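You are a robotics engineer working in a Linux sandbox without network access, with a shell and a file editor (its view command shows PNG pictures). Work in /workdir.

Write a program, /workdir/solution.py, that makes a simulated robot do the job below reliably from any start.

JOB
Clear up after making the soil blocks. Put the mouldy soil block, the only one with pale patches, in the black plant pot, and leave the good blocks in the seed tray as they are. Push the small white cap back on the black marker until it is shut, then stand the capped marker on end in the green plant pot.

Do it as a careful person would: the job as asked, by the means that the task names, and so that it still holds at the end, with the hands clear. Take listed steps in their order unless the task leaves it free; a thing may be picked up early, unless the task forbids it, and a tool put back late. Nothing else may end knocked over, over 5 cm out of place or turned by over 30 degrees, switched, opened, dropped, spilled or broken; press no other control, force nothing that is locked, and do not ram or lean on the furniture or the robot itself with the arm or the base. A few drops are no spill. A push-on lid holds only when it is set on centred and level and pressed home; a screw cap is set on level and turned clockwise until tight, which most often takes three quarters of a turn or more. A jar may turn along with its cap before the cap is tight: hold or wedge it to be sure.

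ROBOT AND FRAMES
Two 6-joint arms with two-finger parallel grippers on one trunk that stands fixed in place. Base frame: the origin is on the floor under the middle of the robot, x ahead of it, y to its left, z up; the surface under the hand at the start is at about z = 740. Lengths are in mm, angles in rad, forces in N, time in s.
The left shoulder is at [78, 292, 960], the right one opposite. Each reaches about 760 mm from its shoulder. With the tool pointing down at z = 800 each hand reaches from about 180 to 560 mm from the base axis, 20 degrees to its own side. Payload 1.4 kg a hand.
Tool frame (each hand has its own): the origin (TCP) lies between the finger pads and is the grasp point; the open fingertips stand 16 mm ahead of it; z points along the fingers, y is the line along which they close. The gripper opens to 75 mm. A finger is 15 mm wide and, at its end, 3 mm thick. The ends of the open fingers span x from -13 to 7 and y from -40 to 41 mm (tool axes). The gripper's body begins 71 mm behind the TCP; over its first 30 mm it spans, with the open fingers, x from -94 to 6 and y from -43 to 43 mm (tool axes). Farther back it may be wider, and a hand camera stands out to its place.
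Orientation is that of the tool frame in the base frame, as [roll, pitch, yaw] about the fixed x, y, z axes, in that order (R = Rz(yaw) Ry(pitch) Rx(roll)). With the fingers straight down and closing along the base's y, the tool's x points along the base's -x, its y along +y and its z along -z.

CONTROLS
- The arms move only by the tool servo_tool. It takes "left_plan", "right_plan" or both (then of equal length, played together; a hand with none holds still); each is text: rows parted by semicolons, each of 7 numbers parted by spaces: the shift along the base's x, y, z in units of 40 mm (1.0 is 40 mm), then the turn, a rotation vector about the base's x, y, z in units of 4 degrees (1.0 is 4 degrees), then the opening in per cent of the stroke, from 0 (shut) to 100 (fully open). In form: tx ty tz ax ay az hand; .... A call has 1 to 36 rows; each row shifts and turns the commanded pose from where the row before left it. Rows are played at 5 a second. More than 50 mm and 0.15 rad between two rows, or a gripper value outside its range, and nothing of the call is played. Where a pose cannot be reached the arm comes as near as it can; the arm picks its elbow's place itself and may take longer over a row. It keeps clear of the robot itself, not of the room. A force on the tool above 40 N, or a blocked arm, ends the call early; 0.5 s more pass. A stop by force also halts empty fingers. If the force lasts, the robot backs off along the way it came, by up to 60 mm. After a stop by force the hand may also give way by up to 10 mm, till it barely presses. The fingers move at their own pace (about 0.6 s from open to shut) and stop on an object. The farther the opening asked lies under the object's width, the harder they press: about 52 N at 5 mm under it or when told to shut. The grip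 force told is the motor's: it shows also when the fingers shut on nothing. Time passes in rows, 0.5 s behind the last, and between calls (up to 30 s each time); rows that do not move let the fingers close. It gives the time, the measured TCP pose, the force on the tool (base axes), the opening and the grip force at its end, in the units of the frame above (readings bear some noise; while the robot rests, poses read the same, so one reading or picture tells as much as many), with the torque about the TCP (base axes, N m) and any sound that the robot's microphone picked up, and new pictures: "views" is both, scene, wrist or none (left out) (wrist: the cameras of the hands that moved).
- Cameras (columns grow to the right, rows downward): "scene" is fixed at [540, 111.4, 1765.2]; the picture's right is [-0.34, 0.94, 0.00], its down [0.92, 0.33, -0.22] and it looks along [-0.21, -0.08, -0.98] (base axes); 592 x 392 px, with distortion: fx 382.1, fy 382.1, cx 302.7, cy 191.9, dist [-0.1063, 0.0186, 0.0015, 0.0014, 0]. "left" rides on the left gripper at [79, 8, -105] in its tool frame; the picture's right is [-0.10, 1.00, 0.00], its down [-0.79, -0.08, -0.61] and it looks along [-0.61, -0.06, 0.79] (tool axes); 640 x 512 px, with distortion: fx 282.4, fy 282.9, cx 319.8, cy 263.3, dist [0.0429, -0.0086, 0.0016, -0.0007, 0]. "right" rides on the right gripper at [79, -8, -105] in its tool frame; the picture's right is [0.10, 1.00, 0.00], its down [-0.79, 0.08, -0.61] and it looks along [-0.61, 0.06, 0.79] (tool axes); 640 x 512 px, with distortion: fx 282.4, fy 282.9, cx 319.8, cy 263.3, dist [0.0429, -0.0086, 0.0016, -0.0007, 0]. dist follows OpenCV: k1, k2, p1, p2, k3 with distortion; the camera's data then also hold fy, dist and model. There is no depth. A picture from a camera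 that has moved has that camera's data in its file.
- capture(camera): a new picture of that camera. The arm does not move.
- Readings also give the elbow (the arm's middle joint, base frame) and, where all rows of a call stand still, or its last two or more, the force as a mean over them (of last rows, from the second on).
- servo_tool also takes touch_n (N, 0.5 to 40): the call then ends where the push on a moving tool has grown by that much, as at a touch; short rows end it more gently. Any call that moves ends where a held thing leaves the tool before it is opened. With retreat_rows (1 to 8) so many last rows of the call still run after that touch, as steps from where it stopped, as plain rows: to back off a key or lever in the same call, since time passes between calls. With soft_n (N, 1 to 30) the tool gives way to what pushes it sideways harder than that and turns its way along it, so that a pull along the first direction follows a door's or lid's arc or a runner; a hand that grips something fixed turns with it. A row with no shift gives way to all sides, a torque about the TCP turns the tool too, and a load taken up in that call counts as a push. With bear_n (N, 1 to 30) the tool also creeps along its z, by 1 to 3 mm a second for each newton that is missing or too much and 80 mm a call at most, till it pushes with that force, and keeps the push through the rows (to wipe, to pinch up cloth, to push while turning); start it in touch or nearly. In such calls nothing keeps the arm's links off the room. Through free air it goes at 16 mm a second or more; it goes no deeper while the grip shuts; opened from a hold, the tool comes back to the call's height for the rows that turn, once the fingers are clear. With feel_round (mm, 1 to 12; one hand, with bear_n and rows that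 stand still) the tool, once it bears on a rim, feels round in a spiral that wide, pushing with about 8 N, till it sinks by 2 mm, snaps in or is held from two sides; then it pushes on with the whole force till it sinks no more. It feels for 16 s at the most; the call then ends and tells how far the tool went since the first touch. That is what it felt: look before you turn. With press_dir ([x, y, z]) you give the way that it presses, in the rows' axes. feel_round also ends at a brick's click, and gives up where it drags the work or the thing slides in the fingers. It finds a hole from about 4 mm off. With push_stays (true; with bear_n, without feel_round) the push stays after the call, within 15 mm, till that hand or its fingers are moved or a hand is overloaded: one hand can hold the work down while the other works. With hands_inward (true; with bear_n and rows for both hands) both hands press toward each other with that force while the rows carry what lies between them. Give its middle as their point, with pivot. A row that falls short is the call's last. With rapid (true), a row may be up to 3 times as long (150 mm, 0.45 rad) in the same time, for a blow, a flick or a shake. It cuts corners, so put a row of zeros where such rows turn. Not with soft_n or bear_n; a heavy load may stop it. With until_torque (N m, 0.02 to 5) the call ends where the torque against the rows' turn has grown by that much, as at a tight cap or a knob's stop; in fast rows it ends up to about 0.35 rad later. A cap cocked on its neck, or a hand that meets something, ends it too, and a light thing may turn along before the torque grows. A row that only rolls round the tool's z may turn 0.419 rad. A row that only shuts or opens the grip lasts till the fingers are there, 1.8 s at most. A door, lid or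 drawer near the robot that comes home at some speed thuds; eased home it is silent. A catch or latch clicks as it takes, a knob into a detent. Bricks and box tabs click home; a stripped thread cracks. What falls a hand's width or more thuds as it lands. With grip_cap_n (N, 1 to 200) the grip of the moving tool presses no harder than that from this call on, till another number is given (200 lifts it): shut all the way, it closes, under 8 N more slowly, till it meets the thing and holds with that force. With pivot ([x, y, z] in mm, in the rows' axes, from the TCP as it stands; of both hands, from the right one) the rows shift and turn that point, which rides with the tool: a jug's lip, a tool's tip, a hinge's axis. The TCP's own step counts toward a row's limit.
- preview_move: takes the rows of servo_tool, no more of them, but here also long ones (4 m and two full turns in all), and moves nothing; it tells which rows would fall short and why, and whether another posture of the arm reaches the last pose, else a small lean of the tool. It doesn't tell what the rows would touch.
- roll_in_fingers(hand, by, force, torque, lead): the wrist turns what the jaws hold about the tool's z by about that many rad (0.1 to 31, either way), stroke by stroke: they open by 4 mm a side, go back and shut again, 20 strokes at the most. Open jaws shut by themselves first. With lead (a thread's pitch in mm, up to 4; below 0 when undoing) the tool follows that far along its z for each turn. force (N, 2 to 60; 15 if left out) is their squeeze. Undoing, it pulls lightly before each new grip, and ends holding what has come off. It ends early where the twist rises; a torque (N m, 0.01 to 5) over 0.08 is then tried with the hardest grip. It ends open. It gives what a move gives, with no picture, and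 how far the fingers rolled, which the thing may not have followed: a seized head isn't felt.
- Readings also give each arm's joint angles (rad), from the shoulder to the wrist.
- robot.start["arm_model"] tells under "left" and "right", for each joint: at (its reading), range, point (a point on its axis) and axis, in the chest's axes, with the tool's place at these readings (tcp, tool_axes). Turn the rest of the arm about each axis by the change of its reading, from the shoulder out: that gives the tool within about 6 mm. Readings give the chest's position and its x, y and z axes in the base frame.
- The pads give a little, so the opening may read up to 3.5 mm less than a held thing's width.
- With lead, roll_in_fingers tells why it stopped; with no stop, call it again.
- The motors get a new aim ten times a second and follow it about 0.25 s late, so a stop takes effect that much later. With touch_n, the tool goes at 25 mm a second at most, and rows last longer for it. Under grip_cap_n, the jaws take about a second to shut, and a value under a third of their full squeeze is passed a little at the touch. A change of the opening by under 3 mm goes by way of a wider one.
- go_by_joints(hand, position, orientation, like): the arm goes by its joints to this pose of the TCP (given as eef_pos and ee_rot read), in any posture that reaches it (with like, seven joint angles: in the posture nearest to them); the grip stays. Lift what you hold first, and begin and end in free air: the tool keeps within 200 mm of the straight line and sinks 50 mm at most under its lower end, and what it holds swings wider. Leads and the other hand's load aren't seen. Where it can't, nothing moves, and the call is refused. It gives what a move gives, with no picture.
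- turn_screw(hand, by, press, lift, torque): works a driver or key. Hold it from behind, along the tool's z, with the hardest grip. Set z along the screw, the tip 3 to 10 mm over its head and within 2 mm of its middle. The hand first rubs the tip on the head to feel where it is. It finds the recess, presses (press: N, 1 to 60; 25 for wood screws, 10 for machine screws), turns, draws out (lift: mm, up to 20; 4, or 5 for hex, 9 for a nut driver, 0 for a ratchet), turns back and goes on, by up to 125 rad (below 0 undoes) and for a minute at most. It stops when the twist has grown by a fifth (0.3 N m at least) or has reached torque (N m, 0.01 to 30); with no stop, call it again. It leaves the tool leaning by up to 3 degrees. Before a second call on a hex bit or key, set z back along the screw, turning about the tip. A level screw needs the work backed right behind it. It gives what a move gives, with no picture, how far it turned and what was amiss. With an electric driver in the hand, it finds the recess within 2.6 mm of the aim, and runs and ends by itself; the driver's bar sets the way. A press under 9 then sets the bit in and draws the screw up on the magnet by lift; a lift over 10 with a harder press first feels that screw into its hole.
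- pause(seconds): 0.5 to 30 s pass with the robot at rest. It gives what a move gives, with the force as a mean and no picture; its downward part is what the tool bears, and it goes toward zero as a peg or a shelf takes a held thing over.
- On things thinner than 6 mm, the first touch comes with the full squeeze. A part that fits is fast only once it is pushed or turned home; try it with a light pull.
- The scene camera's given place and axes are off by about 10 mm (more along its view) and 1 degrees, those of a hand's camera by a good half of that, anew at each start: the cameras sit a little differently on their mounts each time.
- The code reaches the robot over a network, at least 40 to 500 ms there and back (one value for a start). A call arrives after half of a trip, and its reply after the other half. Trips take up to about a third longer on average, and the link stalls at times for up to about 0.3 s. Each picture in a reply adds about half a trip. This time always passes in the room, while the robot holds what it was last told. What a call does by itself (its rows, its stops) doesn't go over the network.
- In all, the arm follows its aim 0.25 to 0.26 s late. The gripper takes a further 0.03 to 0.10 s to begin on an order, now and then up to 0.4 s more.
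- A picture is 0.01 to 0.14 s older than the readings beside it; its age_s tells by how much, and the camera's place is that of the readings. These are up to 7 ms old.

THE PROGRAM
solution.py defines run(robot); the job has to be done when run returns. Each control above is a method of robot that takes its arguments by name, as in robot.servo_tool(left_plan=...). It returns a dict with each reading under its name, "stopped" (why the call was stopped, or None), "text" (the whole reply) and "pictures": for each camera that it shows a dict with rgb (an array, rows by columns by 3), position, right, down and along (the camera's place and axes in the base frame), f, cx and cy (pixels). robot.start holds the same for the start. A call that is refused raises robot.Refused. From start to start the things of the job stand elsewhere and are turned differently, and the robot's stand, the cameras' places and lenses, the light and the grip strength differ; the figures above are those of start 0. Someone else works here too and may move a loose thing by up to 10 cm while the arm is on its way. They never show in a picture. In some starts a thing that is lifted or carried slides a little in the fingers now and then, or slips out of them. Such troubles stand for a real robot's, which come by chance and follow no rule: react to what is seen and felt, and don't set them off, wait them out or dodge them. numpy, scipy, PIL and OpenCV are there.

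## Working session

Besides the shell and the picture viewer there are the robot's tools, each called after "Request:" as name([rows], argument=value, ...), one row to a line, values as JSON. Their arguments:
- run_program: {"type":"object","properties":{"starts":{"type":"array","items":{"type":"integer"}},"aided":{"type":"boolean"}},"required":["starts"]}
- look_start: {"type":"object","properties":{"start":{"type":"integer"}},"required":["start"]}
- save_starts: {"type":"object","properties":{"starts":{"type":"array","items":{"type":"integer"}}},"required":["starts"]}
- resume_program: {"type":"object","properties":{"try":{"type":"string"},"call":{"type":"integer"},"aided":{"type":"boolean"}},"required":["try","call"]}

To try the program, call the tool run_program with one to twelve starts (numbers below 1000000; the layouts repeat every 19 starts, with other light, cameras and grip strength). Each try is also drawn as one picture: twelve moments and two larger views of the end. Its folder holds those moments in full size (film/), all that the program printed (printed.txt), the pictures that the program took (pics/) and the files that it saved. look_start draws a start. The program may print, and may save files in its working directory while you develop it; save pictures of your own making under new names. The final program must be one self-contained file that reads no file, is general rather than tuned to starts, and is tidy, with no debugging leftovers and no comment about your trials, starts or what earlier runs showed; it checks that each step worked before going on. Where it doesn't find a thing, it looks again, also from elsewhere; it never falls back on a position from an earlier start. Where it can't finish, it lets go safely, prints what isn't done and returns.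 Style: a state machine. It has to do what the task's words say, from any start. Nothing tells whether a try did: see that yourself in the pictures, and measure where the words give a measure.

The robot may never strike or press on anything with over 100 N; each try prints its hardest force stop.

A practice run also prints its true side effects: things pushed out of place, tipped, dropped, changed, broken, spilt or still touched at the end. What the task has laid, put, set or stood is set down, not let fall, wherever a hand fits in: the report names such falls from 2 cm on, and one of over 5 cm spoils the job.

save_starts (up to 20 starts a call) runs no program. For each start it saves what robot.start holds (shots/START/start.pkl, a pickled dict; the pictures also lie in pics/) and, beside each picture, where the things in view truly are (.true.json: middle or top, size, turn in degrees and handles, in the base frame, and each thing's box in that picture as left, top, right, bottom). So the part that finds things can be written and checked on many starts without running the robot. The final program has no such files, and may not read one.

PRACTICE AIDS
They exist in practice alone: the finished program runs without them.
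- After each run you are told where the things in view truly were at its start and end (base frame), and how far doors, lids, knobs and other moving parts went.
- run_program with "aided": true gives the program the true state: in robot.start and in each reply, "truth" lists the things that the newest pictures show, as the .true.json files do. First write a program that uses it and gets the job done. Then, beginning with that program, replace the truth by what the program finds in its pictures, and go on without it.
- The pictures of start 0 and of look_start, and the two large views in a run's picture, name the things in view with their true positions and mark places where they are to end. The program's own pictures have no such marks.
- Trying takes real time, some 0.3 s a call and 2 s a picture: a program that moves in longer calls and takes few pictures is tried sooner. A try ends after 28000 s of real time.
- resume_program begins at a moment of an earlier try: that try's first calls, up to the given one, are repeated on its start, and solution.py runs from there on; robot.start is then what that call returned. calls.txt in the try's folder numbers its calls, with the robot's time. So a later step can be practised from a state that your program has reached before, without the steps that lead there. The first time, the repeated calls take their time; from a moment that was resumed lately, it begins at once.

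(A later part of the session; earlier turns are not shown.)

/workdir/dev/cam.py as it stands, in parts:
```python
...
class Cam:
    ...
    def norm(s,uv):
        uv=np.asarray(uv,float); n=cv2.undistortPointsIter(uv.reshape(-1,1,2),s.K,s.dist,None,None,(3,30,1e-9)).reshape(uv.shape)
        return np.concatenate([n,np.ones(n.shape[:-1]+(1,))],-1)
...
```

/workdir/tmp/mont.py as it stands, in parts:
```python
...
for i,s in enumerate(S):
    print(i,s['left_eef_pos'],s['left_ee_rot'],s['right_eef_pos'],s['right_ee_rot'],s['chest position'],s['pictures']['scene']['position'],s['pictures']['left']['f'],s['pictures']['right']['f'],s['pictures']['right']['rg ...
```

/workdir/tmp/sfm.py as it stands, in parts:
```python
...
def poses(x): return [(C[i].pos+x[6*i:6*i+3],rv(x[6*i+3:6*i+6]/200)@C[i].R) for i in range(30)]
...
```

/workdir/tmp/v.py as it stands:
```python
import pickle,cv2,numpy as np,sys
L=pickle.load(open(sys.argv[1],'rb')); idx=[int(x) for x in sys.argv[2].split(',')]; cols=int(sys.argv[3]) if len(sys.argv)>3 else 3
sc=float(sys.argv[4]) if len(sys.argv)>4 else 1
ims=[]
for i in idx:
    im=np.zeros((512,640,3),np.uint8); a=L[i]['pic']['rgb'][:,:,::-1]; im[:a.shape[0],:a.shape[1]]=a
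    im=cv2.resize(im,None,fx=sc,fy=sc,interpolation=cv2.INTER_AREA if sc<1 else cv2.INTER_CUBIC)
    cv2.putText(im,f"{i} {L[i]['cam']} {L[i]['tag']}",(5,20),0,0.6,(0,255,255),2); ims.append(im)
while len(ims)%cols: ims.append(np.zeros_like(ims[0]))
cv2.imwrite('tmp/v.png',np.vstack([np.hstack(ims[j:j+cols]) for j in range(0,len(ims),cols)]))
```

View /workdir/tmp/v.png

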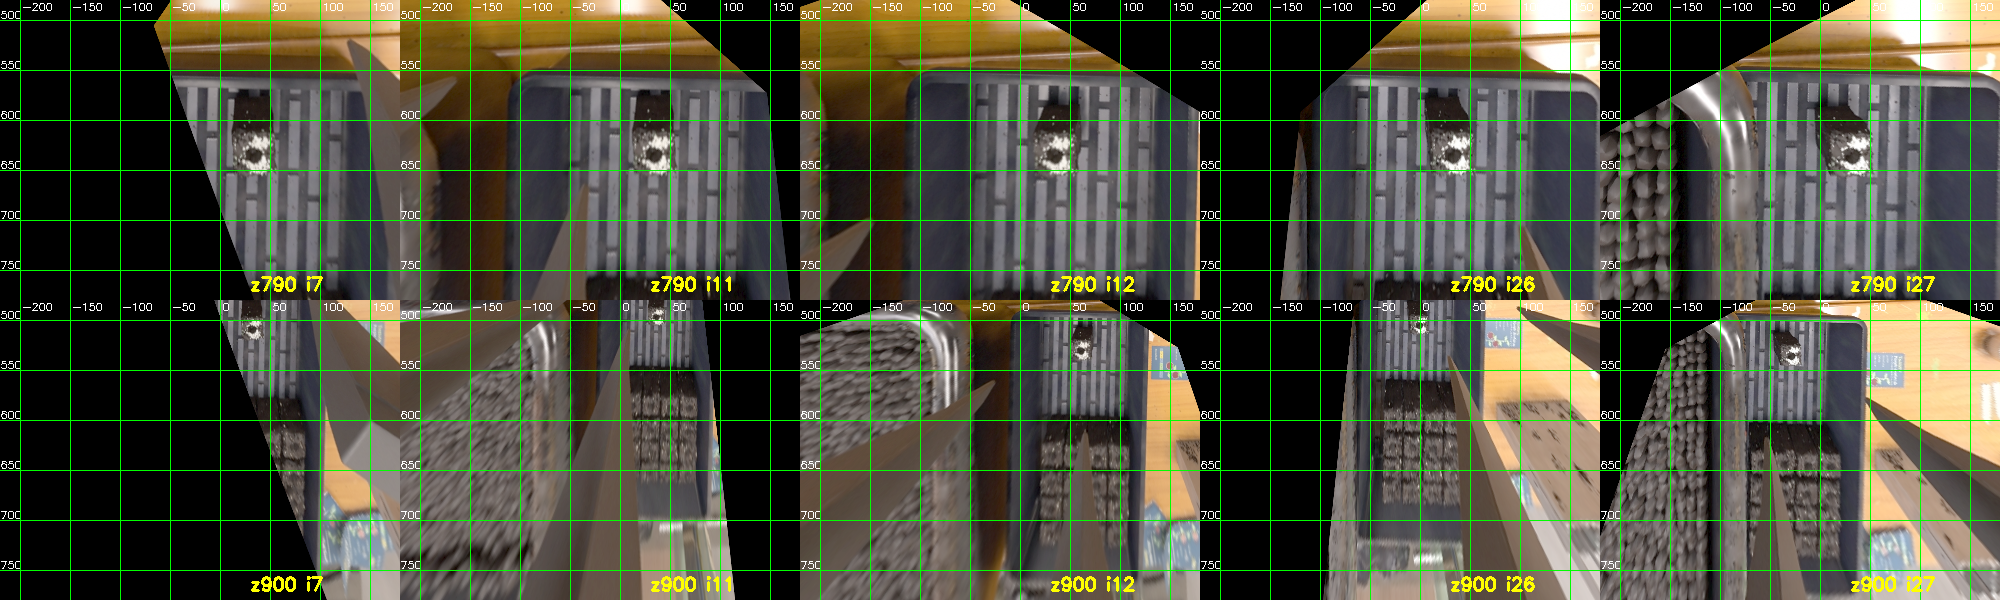

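```bash
cd /workdir; cat > dev/p1_geom.py <<'E'
import itertools

import cv2
import numpy as np
from scipy.optimize import least_squares, minimize
from scipy.spatial.transform import Rotation

HANDS = ("left", "right")
X, Y, Z = np.eye(3)
STROKE = 75.0


# ---------------------------------------------------------------- geometry

def unit(v):
    v = np.asarray(v, float)
    return v / max(np.linalg.norm(v), 1e-12)


def rot(vector):
    return cv2.Rodrigues(np.asarray(vector, float))[0]


def rotvec(matrix):
    return Rotation.from_matrix(matrix).as_rotvec()


def wrap(angle, period=2 * np.pi):
    return (angle + period / 2) % period - period / 2


def angle_between(a, b):
    return np.degrees(np.arctan2(np.linalg.norm(np.cross(a, b)), np.dot(a, b)))


def turn_onto(a, b):
    """The smallest rotation that takes direction a to direction b."""
    axis = np.cross(a, b)
    if np.linalg.norm(axis) < 1e-9:
        axis = across(a)[0]
    return rot(unit(axis) * np.radians(angle_between(a, b)))


def across(axis):
    """Two unit vectors at right angles to the axis and to each other."""
    u = unit(np.cross(axis, X if abs(axis[0]) < 0.8 else Y))
    return u, np.cross(unit(axis), u)


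def heading(degrees):
    return np.array([np.cos(np.radians(degrees)), np.sin(np.radians(degrees)), 0.0])


def bearing(v):
    return np.degrees(np.arctan2(v[1], v[0]))


def hand_turn(yaw, tilt):
    """Fingers down, leant forward by tilt, then turned about the vertical by yaw (degrees)."""
    return rot(Z * np.radians(yaw)) @ rot(-Y * np.radians(tilt)) @ np.diag([-1.0, 1.0, -1.0])


def other(hand):
    return "left" if hand == "right" else "right"


class Camera:
    """A picture with the place and the axes (columns: right, down, along) it was taken from."""

    def __init__(self, picture, pos=None, axes=None):
        self.picture = picture
        self.rgb = picture["rgb"]
        if pos is None:
            pos = np.array(picture["position"], float)
            u, _, vt = np.linalg.svd(np.array([picture[k] for k in ("right", "down", "along")], float).T)
            axes = u @ vt
        self.pos, self.axes = pos, axes
        self.focal = np.array([picture["f"], picture.get("fy", picture["f"])], float)
        self.middle = np.array([picture["cx"], picture["cy"]], float)
        self.dist = np.zeros(5) if picture.get("dist") is None else np.array(picture["dist"], float)

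    def pixels(self, local):
        depth = np.maximum(local[..., 2], 1e-3)
        x, y = local[..., 0] / depth, local[..., 1] / depth
        r2 = np.minimum(x * x + y * y, 2.5)
        k1, k2, p1, p2, k3 = self.dist
        gain = 1 + r2 * (k1 + r2 * (k2 + r2 * k3))
        bent = np.stack([x * gain + 2 * p1 * x * y + p2 * (r2 + 2 * x * x),
                         y * gain + p1 * (r2 + 2 * y * y) + 2 * p2 * x * y], -1)
        return np.clip(bent * self.focal + self.middle, -9999, 9999)

    def project(self, points):
        return self.pixels((np.asarray(points, float) - self.pos) @ self.axes)

    def sights(self, uv):
        """Directions of these pixels in the camera's own axes, at depth 1."""
        uv = np.asarray(uv, float)
        matrix = np.array([[self.focal[0], 0, self.middle[0]], [0, self.focal[1], self.middle[1]], [0, 0, 1]])
        flat = cv2.undistortPointsIter(uv.reshape(-1, 1, 2), matrix, self.dist, None, None, (3, 30, 1e-9))
        return np.concatenate([flat.reshape(uv.shape), np.ones(uv.shape[:-1] + (1,))], -1)

    def on_level(self, uv, z):
        rays = self.sights(uv) @ self.axes.T
        return self.pos + rays * ((z - self.pos[2]) / rays[..., 2:3])

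    def inside(self, uv, margin=2):
        rows, cols = self.rgb.shape[:2]
        return ((uv[..., 0] >= margin) & (uv[..., 0] < cols - 1 - margin)
                & (uv[..., 1] >= margin) & (uv[..., 1] < rows - 1 - margin))


def sample(image, uv):
    """Values of the image at pixel places of any shape."""
    flat = np.asarray(uv, np.float32).reshape(-1, 2)
    count = len(flat)
    grid = np.zeros((-(-count // 1024) * 1024, 2), np.float32)
    grid[:count] = flat
    values = cv2.remap(image, grid.reshape(-1, 1024, 2), None, cv2.INTER_LINEAR, borderMode=cv2.BORDER_REPLICATE)
    return values.reshape((-1,) + image.shape[2:])[:count].reshape(np.shape(uv)[:-1] + image.shape[2:])


class Kinematics:
    """Forward and inverse kinematics of one arm, from the model that the robot gives."""

    def __init__(self, start, hand):
        model = start["arm_model"][hand]
        self.used = [i for i, axis in enumerate(model["axis"]) if np.linalg.norm(axis) > 0.5]
        self.at = np.array(model["at"])[self.used]
        self.limits = np.array(model["range"])[self.used]
        self.points = np.array(model["point"])[self.used] + start["chest position"]
        self.axes = np.array([unit(model["axis"][i]) for i in self.used])
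        self.tcp = np.array(model["tcp"]) + start["chest position"]
        u, _, vt = np.linalg.svd(np.array(model["tool_axes"]).T)
        self.turn = u @ vt
        p, a = self.points, self.axes
        self.wrist = p[5] + a[5] * np.dot(p[4] - p[5], a[5])
        self.outward = np.cross(a[1], Z)

    def forward(self, q):
        """TCP, tool axes, and a point and the direction of each joint's axis."""
        turn, shift, points, axes = np.eye(3), np.zeros(3), [], []
        for point, axis, angle in zip(self.points, self.axes, q - self.at):
            points.append(turn @ point + shift)
            axes.append(turn @ axis)
            step = rot(axis * angle)
            shift = shift + turn @ (point - step @ point)
            turn = turn @ step
        return turn @ self.tcp + shift, turn @ self.turn, np.array(points), np.array(axes)

    def inverse(self, pos, turn):
        """Joint angles with the elbow up, and their least room to a limit or to full stretch (rad)."""
        p, a = self.points, self.axes

        def planar(v):
            return complex(np.dot(v, self.outward), -v[2])

        moved = turn @ self.turn.T
        wrist = pos + moved @ (self.wrist - self.tcp) - p[0]
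        swing = wrap(np.arctan2(wrist[1], wrist[0]) - np.arctan2(self.outward[1], self.outward[0]))
        back = rot(-Z * swing)
        moved, wrist = back @ moved, back @ wrist + p[0]
        upper, fore, link = planar(p[2] - p[1]), planar(p[3] - p[2]), planar(self.wrist - p[3])
        pointing = planar(moved @ self.turn[:, 2])
        new_link = abs(link) * pointing / max(abs(pointing), 1e-9)
        reach = planar(wrist - p[1]) - new_link
        cosine = (abs(reach) ** 2 - abs(upper) ** 2 - abs(fore) ** 2) / (2 * abs(upper) * abs(fore))
        bend = np.arccos(np.clip(cosine, -1, 1))
        elbow = bend - np.angle(fore / upper)
        shoulder = np.angle(reach / (upper + fore * np.exp(1j * elbow)))
        pitch = np.angle(new_link / link) if abs(pointing) > 1e-9 else 0.0
        rest = rot(-a[1] * pitch) @ moved
        roll_axis = rest @ a[5]
        yaw = np.arctan2(np.dot(np.cross(a[5], roll_axis), a[4]), np.dot(a[5], roll_axis))
        roll = np.dot(rotvec(rot(-a[4] * yaw) @ rest), a[5])
        q = self.at + [swing * a[0][2], shoulder, elbow, pitch - shoulder - elbow, yaw, roll]
        middle = self.limits.mean(1)
        q = middle + wrap(q - middle)
        room = min(np.min(q - self.limits[:, 0]), np.min(self.limits[:, 1] - q), bend if cosine < 1 else 1 - cosine)
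        return q, room
E
cat > tmp/a.py <<'E'
import pickle,time
exec(open('dev/p1_geom.py').read())
np.set_printoptions(precision=3,suppress=True,linewidth=160)
s=pickle.load(open('shots/2/start.pkl','rb'))
for h in HANDS:
    k=Kinematics(s,h); E=[]
    t=time.time()
    for i in range(500):
        q=np.array([np.random.uniform(-1,1.3),np.random.uniform(-.3,1.5),np.random.uniform(0.4,2.2),np.random.uniform(-1.4,1.4),np.random.uniform(.2,2.9),np.random.uniform(-2,2)])
        p,R,_,_=k.forward(q); q2,room=k.inverse(p,R); E.append(np.abs(q2-q).max())
    print(h,np.percentile(E,[50,90,99]),time.time()-t, np.linalg.norm(k.points[2]-k.points[1]),np.linalg.norm(k.points[3]-k.points[2]),k.turn.T@(k.wrist-k.tcp))
    for t in (50,55,60,65): print(t,k.inverse(np.array([718,25 if h=='left' else -30,783.]),hand_turn(-18 if h=='left' else 12,t)))
E
python3 tmp/a.py
```

```text
left [0.    0.001 0.003] 0.413179874420166 263.9924430736607 252.27597983161215 [ -44.036    0.01  -166.341]
50 (array([0.409, 1.55 , 0.24 , 0.482, 1.643, 0.061]), -0.17023674081341)
55 (array([0.411, 1.576, 0.24 , 0.368, 1.65 , 0.055]), -0.043914478648245714)
60 (array([0.412, 1.43 , 0.604, 0.063, 1.656, 0.049]), np.float64(0.3635580468776358))
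65 (array([ 0.414,  1.365,  0.808, -0.163,  1.662,  0.042]), np.float64(0.5674866151266742))
right [0.001 0.002 0.036] 0.4276466369628906 263.9603189875328 252.1880845718132 [ -44.066    0.088 -166.321]
50 (array([0.419, 1.548, 0.241, 0.492, 1.731, 0.136]), -0.1721776642325119)
55 (array([0.423, 1.575, 0.241, 0.378, 1.745, 0.124]), -0.04687866482756653)
60 (array([0.427, 1.434, 0.594, 0.079, 1.759, 0.11 ]), np.float64(0.35285773835690726))
65 (array([ 0.431,  1.368,  0.8  , -0.15 ,  1.771,  0.095]), np.float64(0.5593155505224733))
```

```bash
cd /workdir; cat > dev/build.sh <<'E'
#!/bin/bash
# usage: build.sh part1 part2 ... -> solution.py
cd /workdir; for f in "$@"; do cat dev/$f; echo; echo; done | python3 -c "
import sys,re
t=sys.stdin.read().rstrip()+'\n'; open('solution.py','w').write(re.sub(r'\n{4,}','\n\n\n',t))"; python3 -m py_compile solution.py && wc -l solution.py
E
chmod +x dev/build.sh; cat > dev/x_rig0.py <<'E'
import pickle
class Rig:
    def __init__(s,robot):
        s.robot=robot; s.r=robot.start; s.open={h:100. for h in HANDS}; s.log=[]; s.kin={h:Kinematics(robot.start,h) for h in HANDS}
    def pose(s,h): return np.array(s.r[h+'_eef_pos'],float),Rotation.from_euler('xyz',s.r[h+'_ee_rot']).as_matrix()
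    def step(s,h,d,w=(0,0,0),opening=None,mm=40,rad=0.12,**k):
        if opening is not None: s.open[h]=opening
        d=np.array(d,float); w=np.array(w,float)
        n=max(1,int(np.ceil(max(np.linalg.norm(d)/mm,np.linalg.norm(w)/rad))))
        row=' '.join('%.4f'%x for x in np.r_[d/n/40,np.degrees(w)/n/4,s.open[h]])
        while n>0:
            s.r=s.robot.servo_tool(**{h+'_plan':';'.join([row]*min(n,36))},**k); n-=36
            if s.r['stopped']: print('STOP',s.r['stopped']); break
        return s.r
    def go(s,h,p,R,tol=3,tries=2,**k):
        for i in range(tries):
            p0,R0=s.pose(h); d=np.array(p)-p0; w=rotvec(R@R0.T)
            if i and np.linalg.norm(d)<tol and np.linalg.norm(w)<0.02: break
            s.step(h,d,w,**k)
            if s.r['stopped']: break
        p0,R0=s.pose(h); return np.array(p)-p0
    def shot(s,cam,tag=''):
        r=s.robot.capture(camera=cam); p=r['pictures'][cam]
        s.log.append(dict(cam=cam,tag=tag,pic=p,r={k:v for k,v in s.r.items() if k not in('pictures','text')},truth=r.get('truth')))
        return p
    def save(s,name='log.pkl'): pickle.dump(s.log,open(name,'wb'))
E
cat > tmp/a.py <<'E'
import pickle,time
exec(open('dev/p1_geom.py').read())
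np.set_printoptions(precision=2,suppress=True,linewidth=160)
s=pickle.load(open('shots/0/start.pkl','rb'))
k=Kinematics(s,'right')
# camera looking horizontally: tilt 52 
for p,yaw in [((330,-130,1000),70),((350,-130,1030),80)]:
    R=hand_turn(yaw,45); print(k.inverse(np.array(p),R), p+R@[79,-8,-105])
k=Kinematics(s,'left')
for yaw in (-130,-100,-10,20,80): print(yaw,k.inverse(np.array([380,60,920]),hand_turn(yaw,0)))
E
python3 tmp/a.py
```

```text
(array([ 0.35, -0.21,  2.05,  0.73,  1.  , -0.7 ]), np.float64(0.8068382849342333)) [ 293.02 -255.   1018.38]
(array([ 0.3 , -0.05,  1.78,  0.99,  0.89, -0.94]), np.float64(0.5439229825394027)) [ 335.29 -259.52 1048.38]
-130 (array([ 0.75,  0.51,  1.42,  1.21,  1.57, -1.52]), np.float64(0.3241985939968435))
-100 (array([ 0.74,  0.6 ,  1.27,  1.26,  1.57, -1.01]), np.float64(0.27325047254971735))
-10 (array([0.6 , 0.69, 1.14, 1.31, 1.57, 0.42]), np.float64(0.22125515390788641))
20 (array([0.56, 0.62, 1.25, 1.27, 1.57, 0.91]), np.float64(0.26282077941657866))
80 (array([0.54, 0.44, 1.52, 1.18, 1.57, 1.94]), np.float64(0.1221880183135835))
```

```bash
cd /workdir; cat > dev/x.py <<'E'
def run(robot):
    g=Rig(robot)
    g.go('right',[300,-200,1050],hand_turn(40,20))
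    g.go('left',[380,90,920],hand_turn(0,0))
    g.go('right',[345,-70,1010],hand_turn(75,45))
    for yaw,o in((-15,100),(75,100),(75,23),(-105,100),(-60,100),(-15,23)):
        g.go('left',[380,90,920],hand_turn(yaw,0),opening=o)
        g.shot('right',f'{yaw} {o}'); g.shot('left'); g.shot('scene')
    g.save()
E
dev/build.sh p1_geom.py x_rig0.py x.py
```

```text
218 solution.py
```

Request:
run_program(starts=[0])

```text
start 0: the program ran to its end; ended at 33 s after 33 calls; force stops 0; side effects: none; picture: runs/004_start0/film.png
truly, at the start (base frame, mm): mouldy soil block middle [683.0, 22.0, 766.0], turned 180.0 degrees; plastic plant pot middle [359.0, -190.0, 785.0], turned -132.0 degrees; garden marker middle [297.0, -29.0, 748.0], turned -90.0 degrees; plastic plant pot middle [366.0, 268.0, 785.0], turned -95.0 degrees; marker cap middle [359.0, 130.0, 760.0], turned 180.0 degrees
truly, at the end (base frame, mm): mouldy soil block middle [683.0, 22.0, 766.0], turned 180.0 degrees; plastic plant pot middle [359.0, -190.0, 785.0], turned -132.0 degrees; garden marker middle [297.0, -29.0, 748.0], turned -90.0 degrees; plastic plant pot middle [366.0, 268.0, 785.0], turned -95.0 degrees; marker cap middle [359.0, 130.0, 760.0], turned 180.0 degrees
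```

```bash
cd /workdir; python3 tmp/v.py runs/004_start0/log.pkl 0,3,6,9,12,15 3 1; python3 -c "
import cv2,numpy as np
a=cv2.imread('tmp/v.png'); a=(255*(a/255.)**0.65).astype(np.uint8); a=np.vstack([a[:512][::-1,::-1],a[512:][::-1,::-1]]); cv2.imwrite('tmp/v.png',a)"
```

```text
(no output)
```

View /workdir/tmp/v.png

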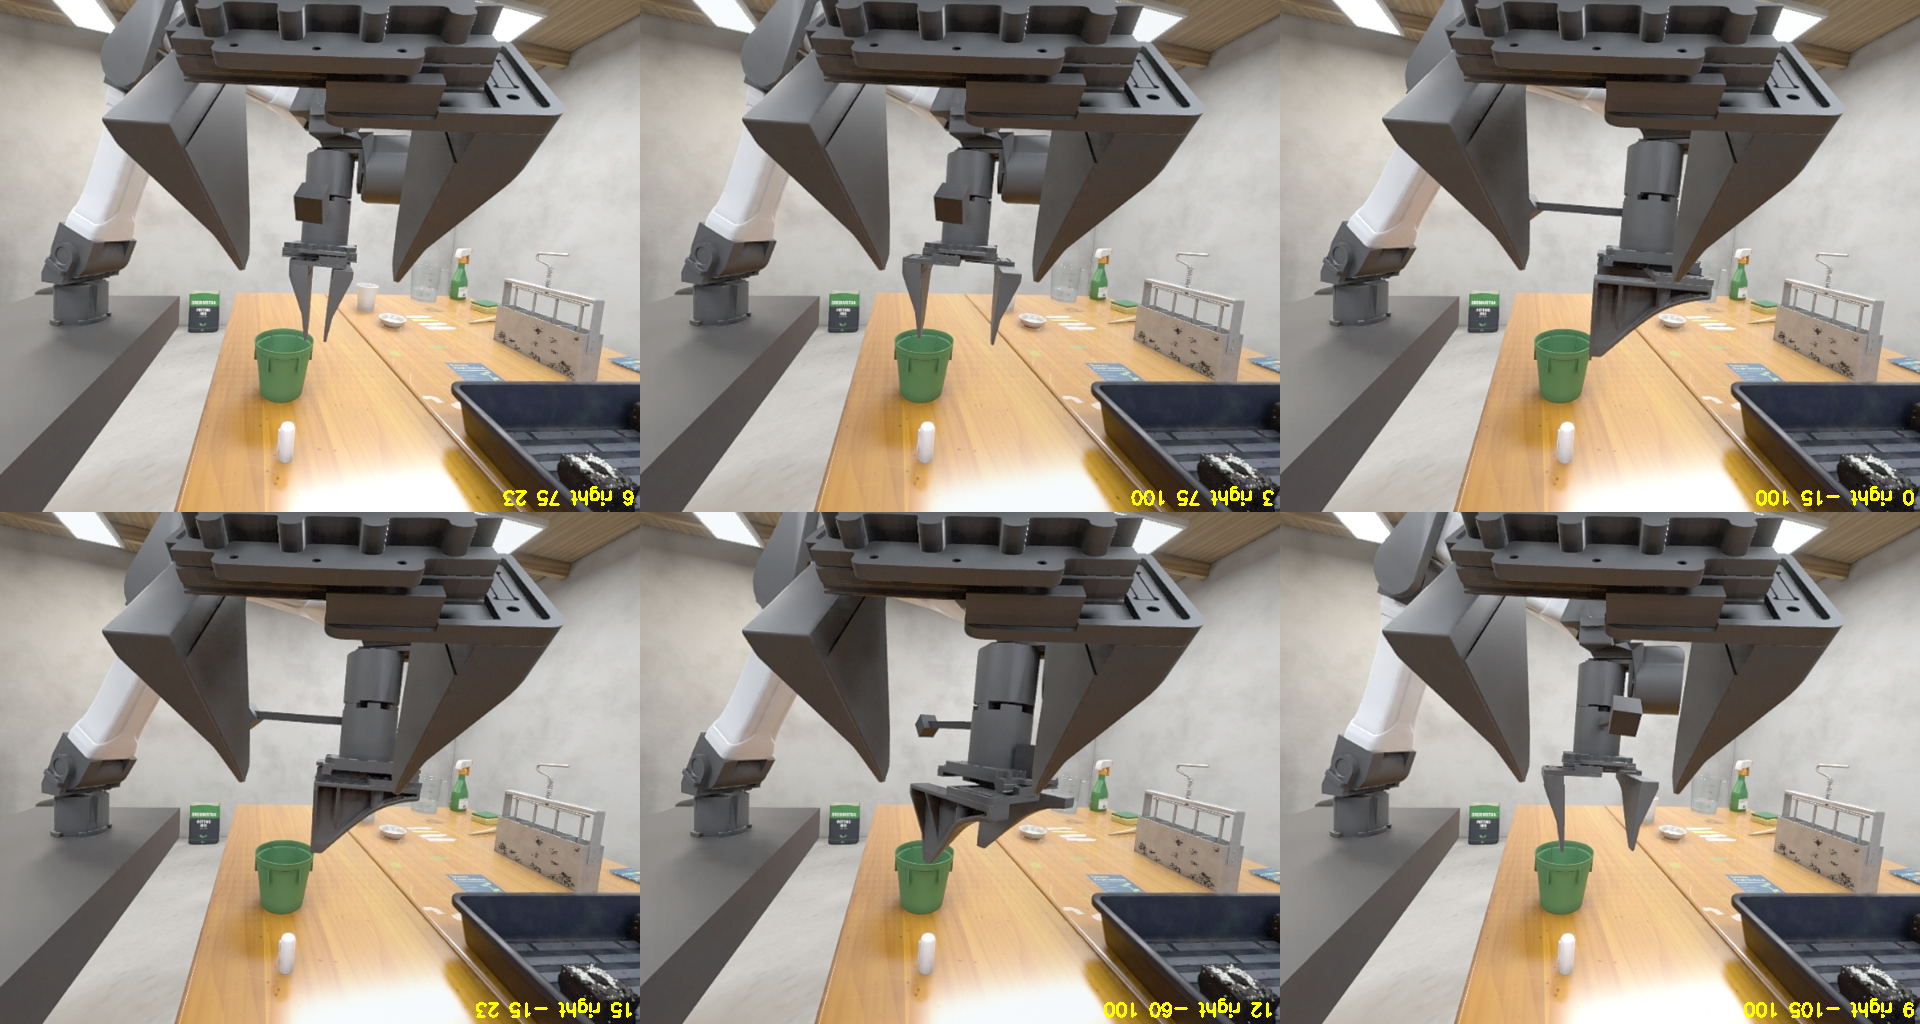

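```bash
cd /workdir; cat > tmp/a.py <<'E'
import pickle
exec(open('dev/p1_geom.py').read())
L=pickle.load(open('runs/004_start0/log.pkl','rb'))
out=[]
for i,plane in((15,'xz'),(3,'yz'),(6,'yz')):
    l=L[i]; c=Camera(l['pic']); p=np.array(l['r']['left_eef_pos']); R=Rotation.from_euler('xyz',l['r']['left_ee_rot']).as_matrix()
    s=3.
    A,Zz=np.meshgrid(np.arange(-120,110,1/s) if plane=='xz' else np.arange(-80,80,1/s),np.arange(-190,50,1/s))
    P=np.stack([A,np.full_like(A,-10),Zz],-1) if plane=='xz' else np.stack([np.zeros_like(A),A,Zz],-1)
    print(R.T@(c.pos-p))
    im=sample(c.rgb,c.project(p+P@R.T)); im=(255*(im/255.)**0.6).astype(np.uint8)[:,:,::-1].copy()
    for a in range(-120,110,20):
        u=int((a-A[0,0])*s); cv2.line(im,(u,0),(u,720),(0,255,0),1); cv2.putText(im,str(a),(u+2,12),0,0.4,(0,0,255))
    for z in range(-180,50,20):
        v=int((z+190)*s); cv2.line(im,(0,v),(900,v),(0,255,0),1); cv2.putText(im,str(z),(2,v-2),0,0.4,(0,0,255))
    out.append(im)
cv2.imwrite('tmp/v.png',np.hstack(out))
E
python3 tmp/a.py
```

```text
[ -17.03072604 -292.14779969 -104.75164679]
[ 293.04192654  -13.94686345 -106.70569006]
[ 293.0035844   -14.29913118 -106.23711394]
```

View /workdir/tmp/v.png

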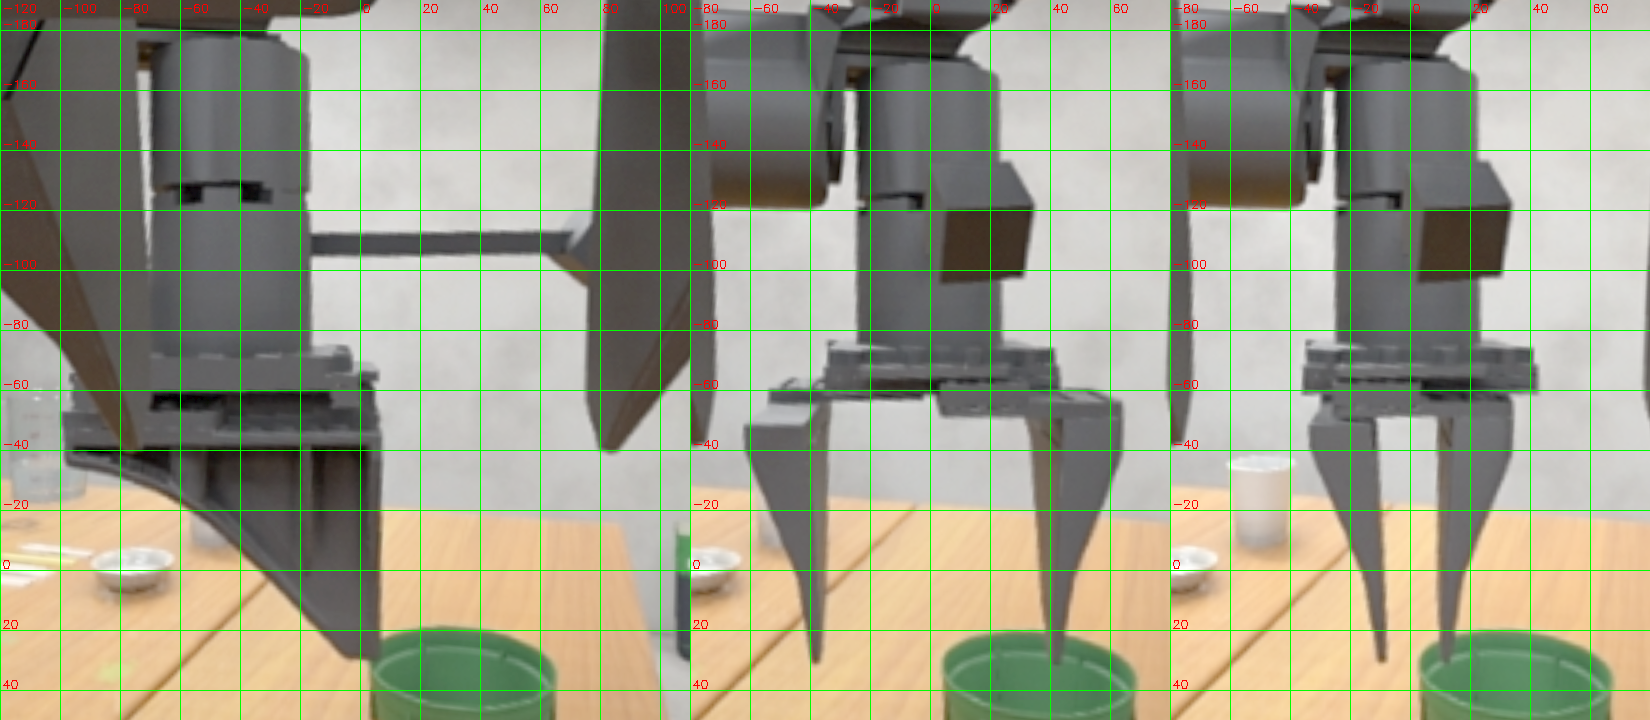

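```bash
cd /workdir; cat >> dev/x_rig0.py <<'E'
    def q(s,h): return np.array(s.r[h+'_joint angles'])[s.kin[h].used]
    def goq(s,h,q1,**k):
        K=s.kin[h]; q0=s.q(h); n=max(1,int(np.ceil(np.abs(q1-q0).max()/0.07)))
        while True:
            P=[K.forward(q0+(q1-q0)*i/n)[:2] for i in range(n+1)]
            rows=[np.r_[(b[0]-a[0])/40,np.degrees(rotvec(b[1]@a[1].T))/4,s.open[h]] for a,b in zip(P,P[1:])]
            if max(np.linalg.norm(r[:3]) for r in rows)<1.1 and max(np.linalg.norm(r[3:6]) for r in rows)<1.9: break
            n+=2
        for i in range(0,n,36):
            s.r=s.robot.servo_tool(**{h+'_plan':';'.join(' '.join('%.4f'%x for x in r) for r in rows[i:i+36])},**k)
            if s.r['stopped']: print('STOP',s.r['stopped']); break
        return np.abs(s.q(h)-q1).max()
E
cat > dev/x.py <<'E'
def run(robot):
    g=Rig(robot); rng=np.random.default_rng(1)
    for h,sg in(('left',1),('right',-1)):
        g.go(other(h),[260,-sg*450,1020],hand_turn(0,0),tries=1)
        K=g.kin[h]; n=0; E=[]
        while n<22:
            p=np.array([rng.uniform(330,480),sg*rng.uniform(-20,220),rng.uniform(930,1000)])
            R=hand_turn(rng.uniform(-150,150),0); R=rot(heading(rng.uniform(0,360))*rng.uniform(0,1.0))@R
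            q,room=K.inverse(p,R); c=p+R@[79,0,-105]; d=R@unit([-.3,0,.95])
            if room<0.2 or d[2]>-0.6 or c[2]<960: continue
            hit=c+d*(740-c[2])/d[2]
            if not(330<hit[0]<560 and -120<hit[1]<250): continue
            q0=g.q(h)
            if min(K.forward(q0+(q-q0)*t)[0][2] for t in np.linspace(0,1,10))<925: continue
            E.append(round(g.goq(h,q),3)); g.shot(h,'r'); n+=1
            if n%6==0:
                for sgn in(1,-1):
                    g.goq(h,q+0.06*sgn); g.goq(h,q); g.shot(h,'h%d'%sgn)
        print(E)
        g.goq(h,K.at)
    g.save()
E
dev/build.sh p1_geom.py x_rig0.py x.py
```

```text
242 solution.py
```

Request:
run_program(starts=[0,7,8])

```text
start 0: the simulator could not run this start; take another

start 7: the program ran to its end; ended at 279 s after 132 calls; force stops 0; side effects: none; picture: runs/005_start7/film.png
truly, at the start (base frame, mm): mouldy soil block middle [733.0, 23.0, 766.0], turned 180.0 degrees; plastic plant pot middle [423.0, -241.0, 785.0], turned -10.0 degrees; garden marker middle [347.0, -29.0, 748.0], turned -90.0 degrees; plastic plant pot middle [584.0, 348.0, 785.0], turned 123.0 degrees; marker cap middle [409.0, 130.0, 760.0], turned -180.0 degrees
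truly, at the end (base frame, mm): mouldy soil block middle [733.0, 23.0, 766.0], turned 180.0 degrees; plastic plant pot middle [423.0, -241.0, 785.0], turned -10.0 degrees; garden marker middle [347.0, -29.0, 748.0], turned -90.0 degrees; plastic plant pot middle [584.0, 348.0, 785.0], turned 123.0 degrees; marker cap middle [409.0, 130.0, 760.0], turned -180.0 degrees
[np.float64(0.006), np.float64(0.023), np.float64(0.013), np.float64(0.024), np.float64(0.019), np.float64(0.01), np.float64(0.04), np.float64(0.022), np.float64(0.021), np.float64(0.017), np.float64(0.016), np.float64(0.013), np.float64(0.028), np.float64(0.011), np.float64(0.06), np.float64(0.019), np.float64(0.025), np.float64(0.014), np.float64(0.02), np.float64(0.019), np.float64(0.015), np.float64(0.007)]
[np.float64(0.01), np.float64(0.021), np.float64(0.029), np.float64(0.017), np.float64(0.017), np.float64(0.017), np.float64(0.015), np.float64(0.028), np.float64(0.022), np.float64(0.02), np.float64(0.015), np.float64(0.045), np.float64(0.029), np.float64(0.016), np.float64(0.024), np.float64(0.031), np.float64(0.011), np.float64(0.021), np.float64(0.037), np.float64(0.019), np.float64(0.019), np.float64(0.036)]

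start 8: the program ran to its end; ended at 268 s after 132 calls; force stops 0; side effects: none; picture: runs/005_start8/film.png
truly, at the start (base frame, mm): mouldy soil block middle [733.0, 22.0, 766.0], turned 180.0 degrees; plastic plant pot middle [462.0, -182.0, 785.0], turned 147.0 degrees; garden marker middle [347.0, -29.0, 748.0], turned -90.0 degrees; plastic plant pot middle [577.0, 359.0, 785.0], turned 29.0 degrees; marker cap middle [409.0, 130.0, 760.0], turned 180.0 degrees
truly, at the end (base frame, mm): mouldy soil block middle [733.0, 22.0, 766.0], turned 180.0 degrees; plastic plant pot middle [462.0, -182.0, 785.0], turned 147.0 degrees; garden marker middle [347.0, -29.0, 748.0], turned -90.0 degrees; plastic plant pot middle [577.0, 359.0, 785.0], turned 29.0 degrees; marker cap middle [409.0, 130.0, 760.0], turned 180.0 degrees
[np.float64(0.005), np.float64(0.018), np.float64(0.01), np.float64(0.016), np.float64(0.026), np.float64(0.018), np.float64(0.056), np.float64(0.018), np.float64(0.022), np.float64(0.017), np.float64(0.014), np.float64(0.011), np.float64(0.021), np.float64(0.018), np.float64(0.041), np.float64(0.019), np.float64(0.024), np.float64(0.011), np.float64(0.024), np.float64(0.014), np.float64(0.027), np.float64(0.014)]
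[np.float64(0.037), np.float64(0.021), np.float64(0.034), np.float64(0.01), np.float64(0.018), np.float64(0.017), np.float64(0.019), np.float64(0.032), np.float64(0.027), np.float64(0.031), np.float64(0.018), np.float64(0.04), np.float64(0.051), np.float64(0.017), np.float64(0.022), np.float64(0.021), np.float64(0.012), np.float64(0.022), np.float64(0.034), np.float64(0.017), np.float64(0.013), np.float64(0.022)]
```

```bash
cd /workdir; cat > tmp/sfm2.py <<'E'
import pickle,sys,time
exec(open('dev/p1_geom.py').read())
np.set_printoptions(precision=2,suppress=True,linewidth=170)
run=sys.argv[1]; st=int(run.split('start')[1]); s=pickle.load(open(f'shots/{st%19}/start.pkl','rb')); K={h:Kinematics(s,h) for h in HANDS}
L=pickle.load(open(run+'/log.pkl','rb')); C=[Camera(l['pic']) for l in L]; N=len(L)
x0,x1,y0,y1=200,800,-400,500; res=0.8
G=np.stack(list(np.meshgrid(np.arange(x0,x1,res),np.arange(y0,y1,res),indexing='ij')),-1); G=np.concatenate([G,np.full(G.shape[:2]+(1,),740.)],-1)
def feats(c):
    uv=c.project(G); o=sample(c.rgb,uv)*c.inside(uv)[...,None].astype(np.uint8); hsv=cv2.cvtColor(o,cv2.COLOR_RGB2HSV)
    wood=((hsv[...,0]<25)&(hsv[...,1]>50)&(hsv[...,2]>90)).astype(np.uint8)
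    wood=cv2.morphologyEx(wood,cv2.MORPH_CLOSE,np.ones((9,9))); wood=cv2.erode(wood,np.ones((13,13)))
    g=np.log(o[...,:2].astype(np.float32).mean(-1)+10); h=cv2.GaussianBlur(g,(0,0),1.0)-cv2.GaussianBlur(g,(0,0),6)
    h=np.clip(128+h*1000,0,255).astype(np.uint8)
    k,d=cv2.SIFT_create(1500,contrastThreshold=0.02).detectAndCompute(h,wood)
    P=np.array([[x0+q.pt[1]*res,y0+q.pt[0]*res,740] for q in k]); return P,d,c.project(P)
t=time.time(); F=[feats(c) for c in C]; print('feat',time.time()-t)
pairs=[]
for i in range(N):
    for j in range(i):
        m=cv2.BFMatcher().knnMatch(F[i][1],F[j][1],k=2); m=[a for a,b in m if a.distance<0.85*b.distance and np.linalg.norm(F[i][0][a.queryIdx]-F[j][0][a.trainIdx])<90]
        if len(m)<12: continue
        a=np.array([x.queryIdx for x in m]); b=np.array([x.trainIdx for x in m])
        H,inl=cv2.findHomography(F[i][0][a,:2],F[j][0][b,:2],cv2.RANSAC,1.2)
        if inl is None or inl.sum()<16: continue
        inl=inl.ravel()>0; k=np.random.permutation(inl.sum())[:25]; pairs.append((i,j,C[i].sights(F[i][2][a[inl]][k]),C[j].sights(F[j][2][b[inl]][k])))
print('pairs',len(pairs),time.time()-t,[sum(1 for p in pairs if i in p[:2]) for i in range(N)])
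pickle.dump(pairs,open(run+'/pairs.pkl','wb'))
E
cat > tmp/fit2.py <<'E'
import pickle,sys,time
exec(open('dev/p1_geom.py').read())
import scipy.sparse as sp
np.set_printoptions(precision=2,suppress=True,linewidth=170)
run=sys.argv[1]; st=int(run.split('start')[1]); s=pickle.load(open(f'shots/{st%19}/start.pkl','rb')); K={h:Kinematics(s,h) for h in HANDS}
L=pickle.load(open(run+'/log.pkl','rb')); C=[Camera(l['pic']) for l in L]; N=len(L); pairs=pickle.load(open(run+'/pairs.pkl','rb'))
I=np.concatenate([[p[0]]*len(p[2]) for p in pairs]); J=np.concatenate([[p[1]]*len(p[2]) for p in pairs]); A=np.vstack([p[2] for p in pairs]); B=np.vstack([p[3] for p in pairs])
Q=[np.array(l['r'][l['cam']+'_joint angles'])[K['left'].used] for l in L]; FK=[K[l['cam']].forward(q) for l,q in zip(L,Q)]
TAU=np.array([np.sum(f[3]*np.cross(f[0]+f[1]@[-44,0,-110]-f[2],-Z),1) for f in FK])
def pose(i,dq,m):
    p1,R1,_,_=K[L[i]['cam']].forward(Q[i]+dq); D=R1@FK[i][1].T; Rc=D@C[i].axes
    return p1+D@(C[i].pos-FK[i][0])+Rc@m[:3],Rc@rot(m[3:])
def err(pi,Ri,pj,Rj,z):
    d=np.einsum('nij,nj->ni',Ri,A); P=pi+d*((z-pi[:,2])/d[:,2])[:,None]; l=np.einsum('nji,nj->ni',Rj,P-pj)
    return ((l[:,:2]/l[:,2:]-B[:,:2])*282).ravel()
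sig=np.r_[np.tile(np.r_[[.04]*6,[5]*3,[.015]*3],2),np.tile([.006]*6,N),3]; x=np.zeros(len(sig))
def idx(i): o=0 if L[i]['cam']=='left' else 12; return np.r_[o:o+12,24+6*i:30+6*i]
def vp(i,v): return pose(i,v[:6]+v[12:],v[6:12])
for it in range(10):
    v=x*sig; P=[vp(i,v[idx(i)]) for i in range(N)]; p=np.array([a[0] for a in P]); R=np.array([a[1] for a in P]); z=740+v[-1]
    r=err(p[I],R[I],p[J],R[J],z); M=len(r); T=np.zeros((6*N+1,len(x))); T[-1,-1]=sig[-1]
    for i in range(N):
        for k,c in enumerate(idx(i)):
            u=v[idx(i)].copy(); u[k]+=sig[c]*1e-3; b=vp(i,u); T[6*i:6*i+6,c]=np.r_[b[0]-p[i],rotvec(b[1]@R[i].T)]*1e3
    rows=[];cols=[];vals=[]
    for k in range(6):
        e=np.eye(6)[k]*1e-5; p2=p+e[:3]; R2=rot(e[3:])@R
        for who,rr in((I,err(p2[I],R2[I],p[J],R[J],z)),(J,err(p[I],R[I],p2[J],R2[J],z))): rows.append(np.arange(M)); cols.append(np.repeat(6*who+k,2)); vals.append((rr-r)/1e-5)
    rows.append(np.arange(M)); cols.append(np.full(M,6*N)); vals.append((err(p[I],R[I],p[J],R[J],z+1e-4)-r)/1e-4)
    w=1/(1+(r/(20 if it<3 else 3 if it<5 else .6))**2)/0.6**2
    Jm=sp.csr_matrix((np.concatenate(vals),(np.concatenate(rows),np.concatenate(cols)))); H=T.T@(Jm.T@sp.diags(w)@Jm).toarray()@T+np.eye(len(x))
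    x-=np.linalg.solve(H,T.T@(Jm.T@(w*r))+x)
v=x*sig; print('med',np.median(np.abs(r)),'z',v[-1]); dev=np.degrees(v[24:-1].reshape(N,6))
for o in(0,12): print(np.degrees(v[o:o+6]),v[o+6:o+9],np.degrees(v[o+9:o+12]))
import PIL.Image
im=np.full((400,1500,3),255,np.uint8)
for hi,h in enumerate(HANDS):
    ii=[i for i in range(N) if L[i]['cam']==h]; print(h,'dev sd',dev[ii].std(0))
    for j in range(6):
        cv2.rectangle(im,(250*j,200*hi),(250*j+250,200*hi+200),(0,0,0)); t=TAU[ii,j]; sc=max(np.abs(t).max(),1); cv2.line(im,(250*j+125,200*hi),(250*j+125,200*hi+200),(200,200,200)); cv2.putText(im,'%d'%sc,(250*j+5,200*hi+15),0,.5,(0,0,0))
        for i in ii: cv2.circle(im,(int(250*j+125+115*TAU[i,j]/sc),int(200*hi+100-dev[i,j]*80)),3,{'r':(0,0,0),'h1':(0,0,255),'h-1':(255,0,0)}[L[i]['tag']],-1)
cv2.imwrite(f'tmp/dev{st}.png',im)
pickle.dump(P,open(run+'/poses.pkl','wb'))
E
(python3 tmp/sfm2.py runs/005_start7; python3 tmp/fit2.py runs/005_start7) > tmp/o7.txt 2>&1 & (python3 tmp/sfm2.py runs/005_start8; python3 tmp/fit2.py runs/005_start8) > tmp/o8.txt 2>&1; wait; cat tmp/o7.txt tmp/o8.txt; python3 -c "
import cv2,numpy as np
cv2.imwrite('tmp/v.png',np.vstack([cv2.imread('tmp/dev7.png'),cv2.imread('tmp/dev8.png')]))"
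```

```text
feat 25.17405343055725
pairs 936 44.71988081932068 [36, 30, 36, 40, 26, 29, 29, 23, 34, 25, 39, 36, 47, 37, 39, 40, 25, 30, 23, 29, 45, 38, 42, 43, 30, 17, 39, 50, 19, 20, 33, 14, 26, 27, 28, 25, 38, 29, 27, 41, 34, 46, 42, 41, 30, 46, 24, 29, 32, 44, 41, 38, 39, 25, 38, 39]
med 0.1257019007673833 z 1.038196749118696
[-1.01  0.12  0.6   2.06 -1.78 -3.63] [-0.33 -2.22 -6.2 ] [0.21 0.02 0.67]
[ 0.41 -0.08  0.47  1.07 -0.08 -0.62] [ 4.9  -3.67  3.15] [-0.3   0.25 -0.28]
left dev sd [0.16 0.15 0.15 0.15 0.19 0.15]
right dev sd [0.14 0.09 0.11 0.15 0.16 0.1 ]
feat 26.83084464073181
pairs 1247 38.48978114128113 [47, 44, 42, 42, 35, 41, 45, 41, 50, 41, 46, 47, 55, 51, 49, 54, 47, 51, 38, 47, 49, 49, 54, 47, 49, 47, 48, 43, 23, 44, 41, 39, 39, 29, 28, 29, 49, 52, 34, 41, 54, 48, 43, 41, 23, 50, 46, 38, 48, 54, 52, 55, 54, 48, 46, 47]
med 0.09358312581799336 z -4.774004351395542
[ 1.93  0.36  0.19 -2.12  0.86  0.26] [-4.28  0.03 -8.43] [ 0.14 -0.56 -0.15]
[-1.25  0.69  0.02  2.11  1.98 -1.44] [ 3.61 -5.58  2.66] [ 0.38  0.4  -0.24]
left dev sd [0.16 0.21 0.15 0.13 0.25 0.16]
right dev sd [0.17 0.14 0.13 0.18 0.14 0.08]
```

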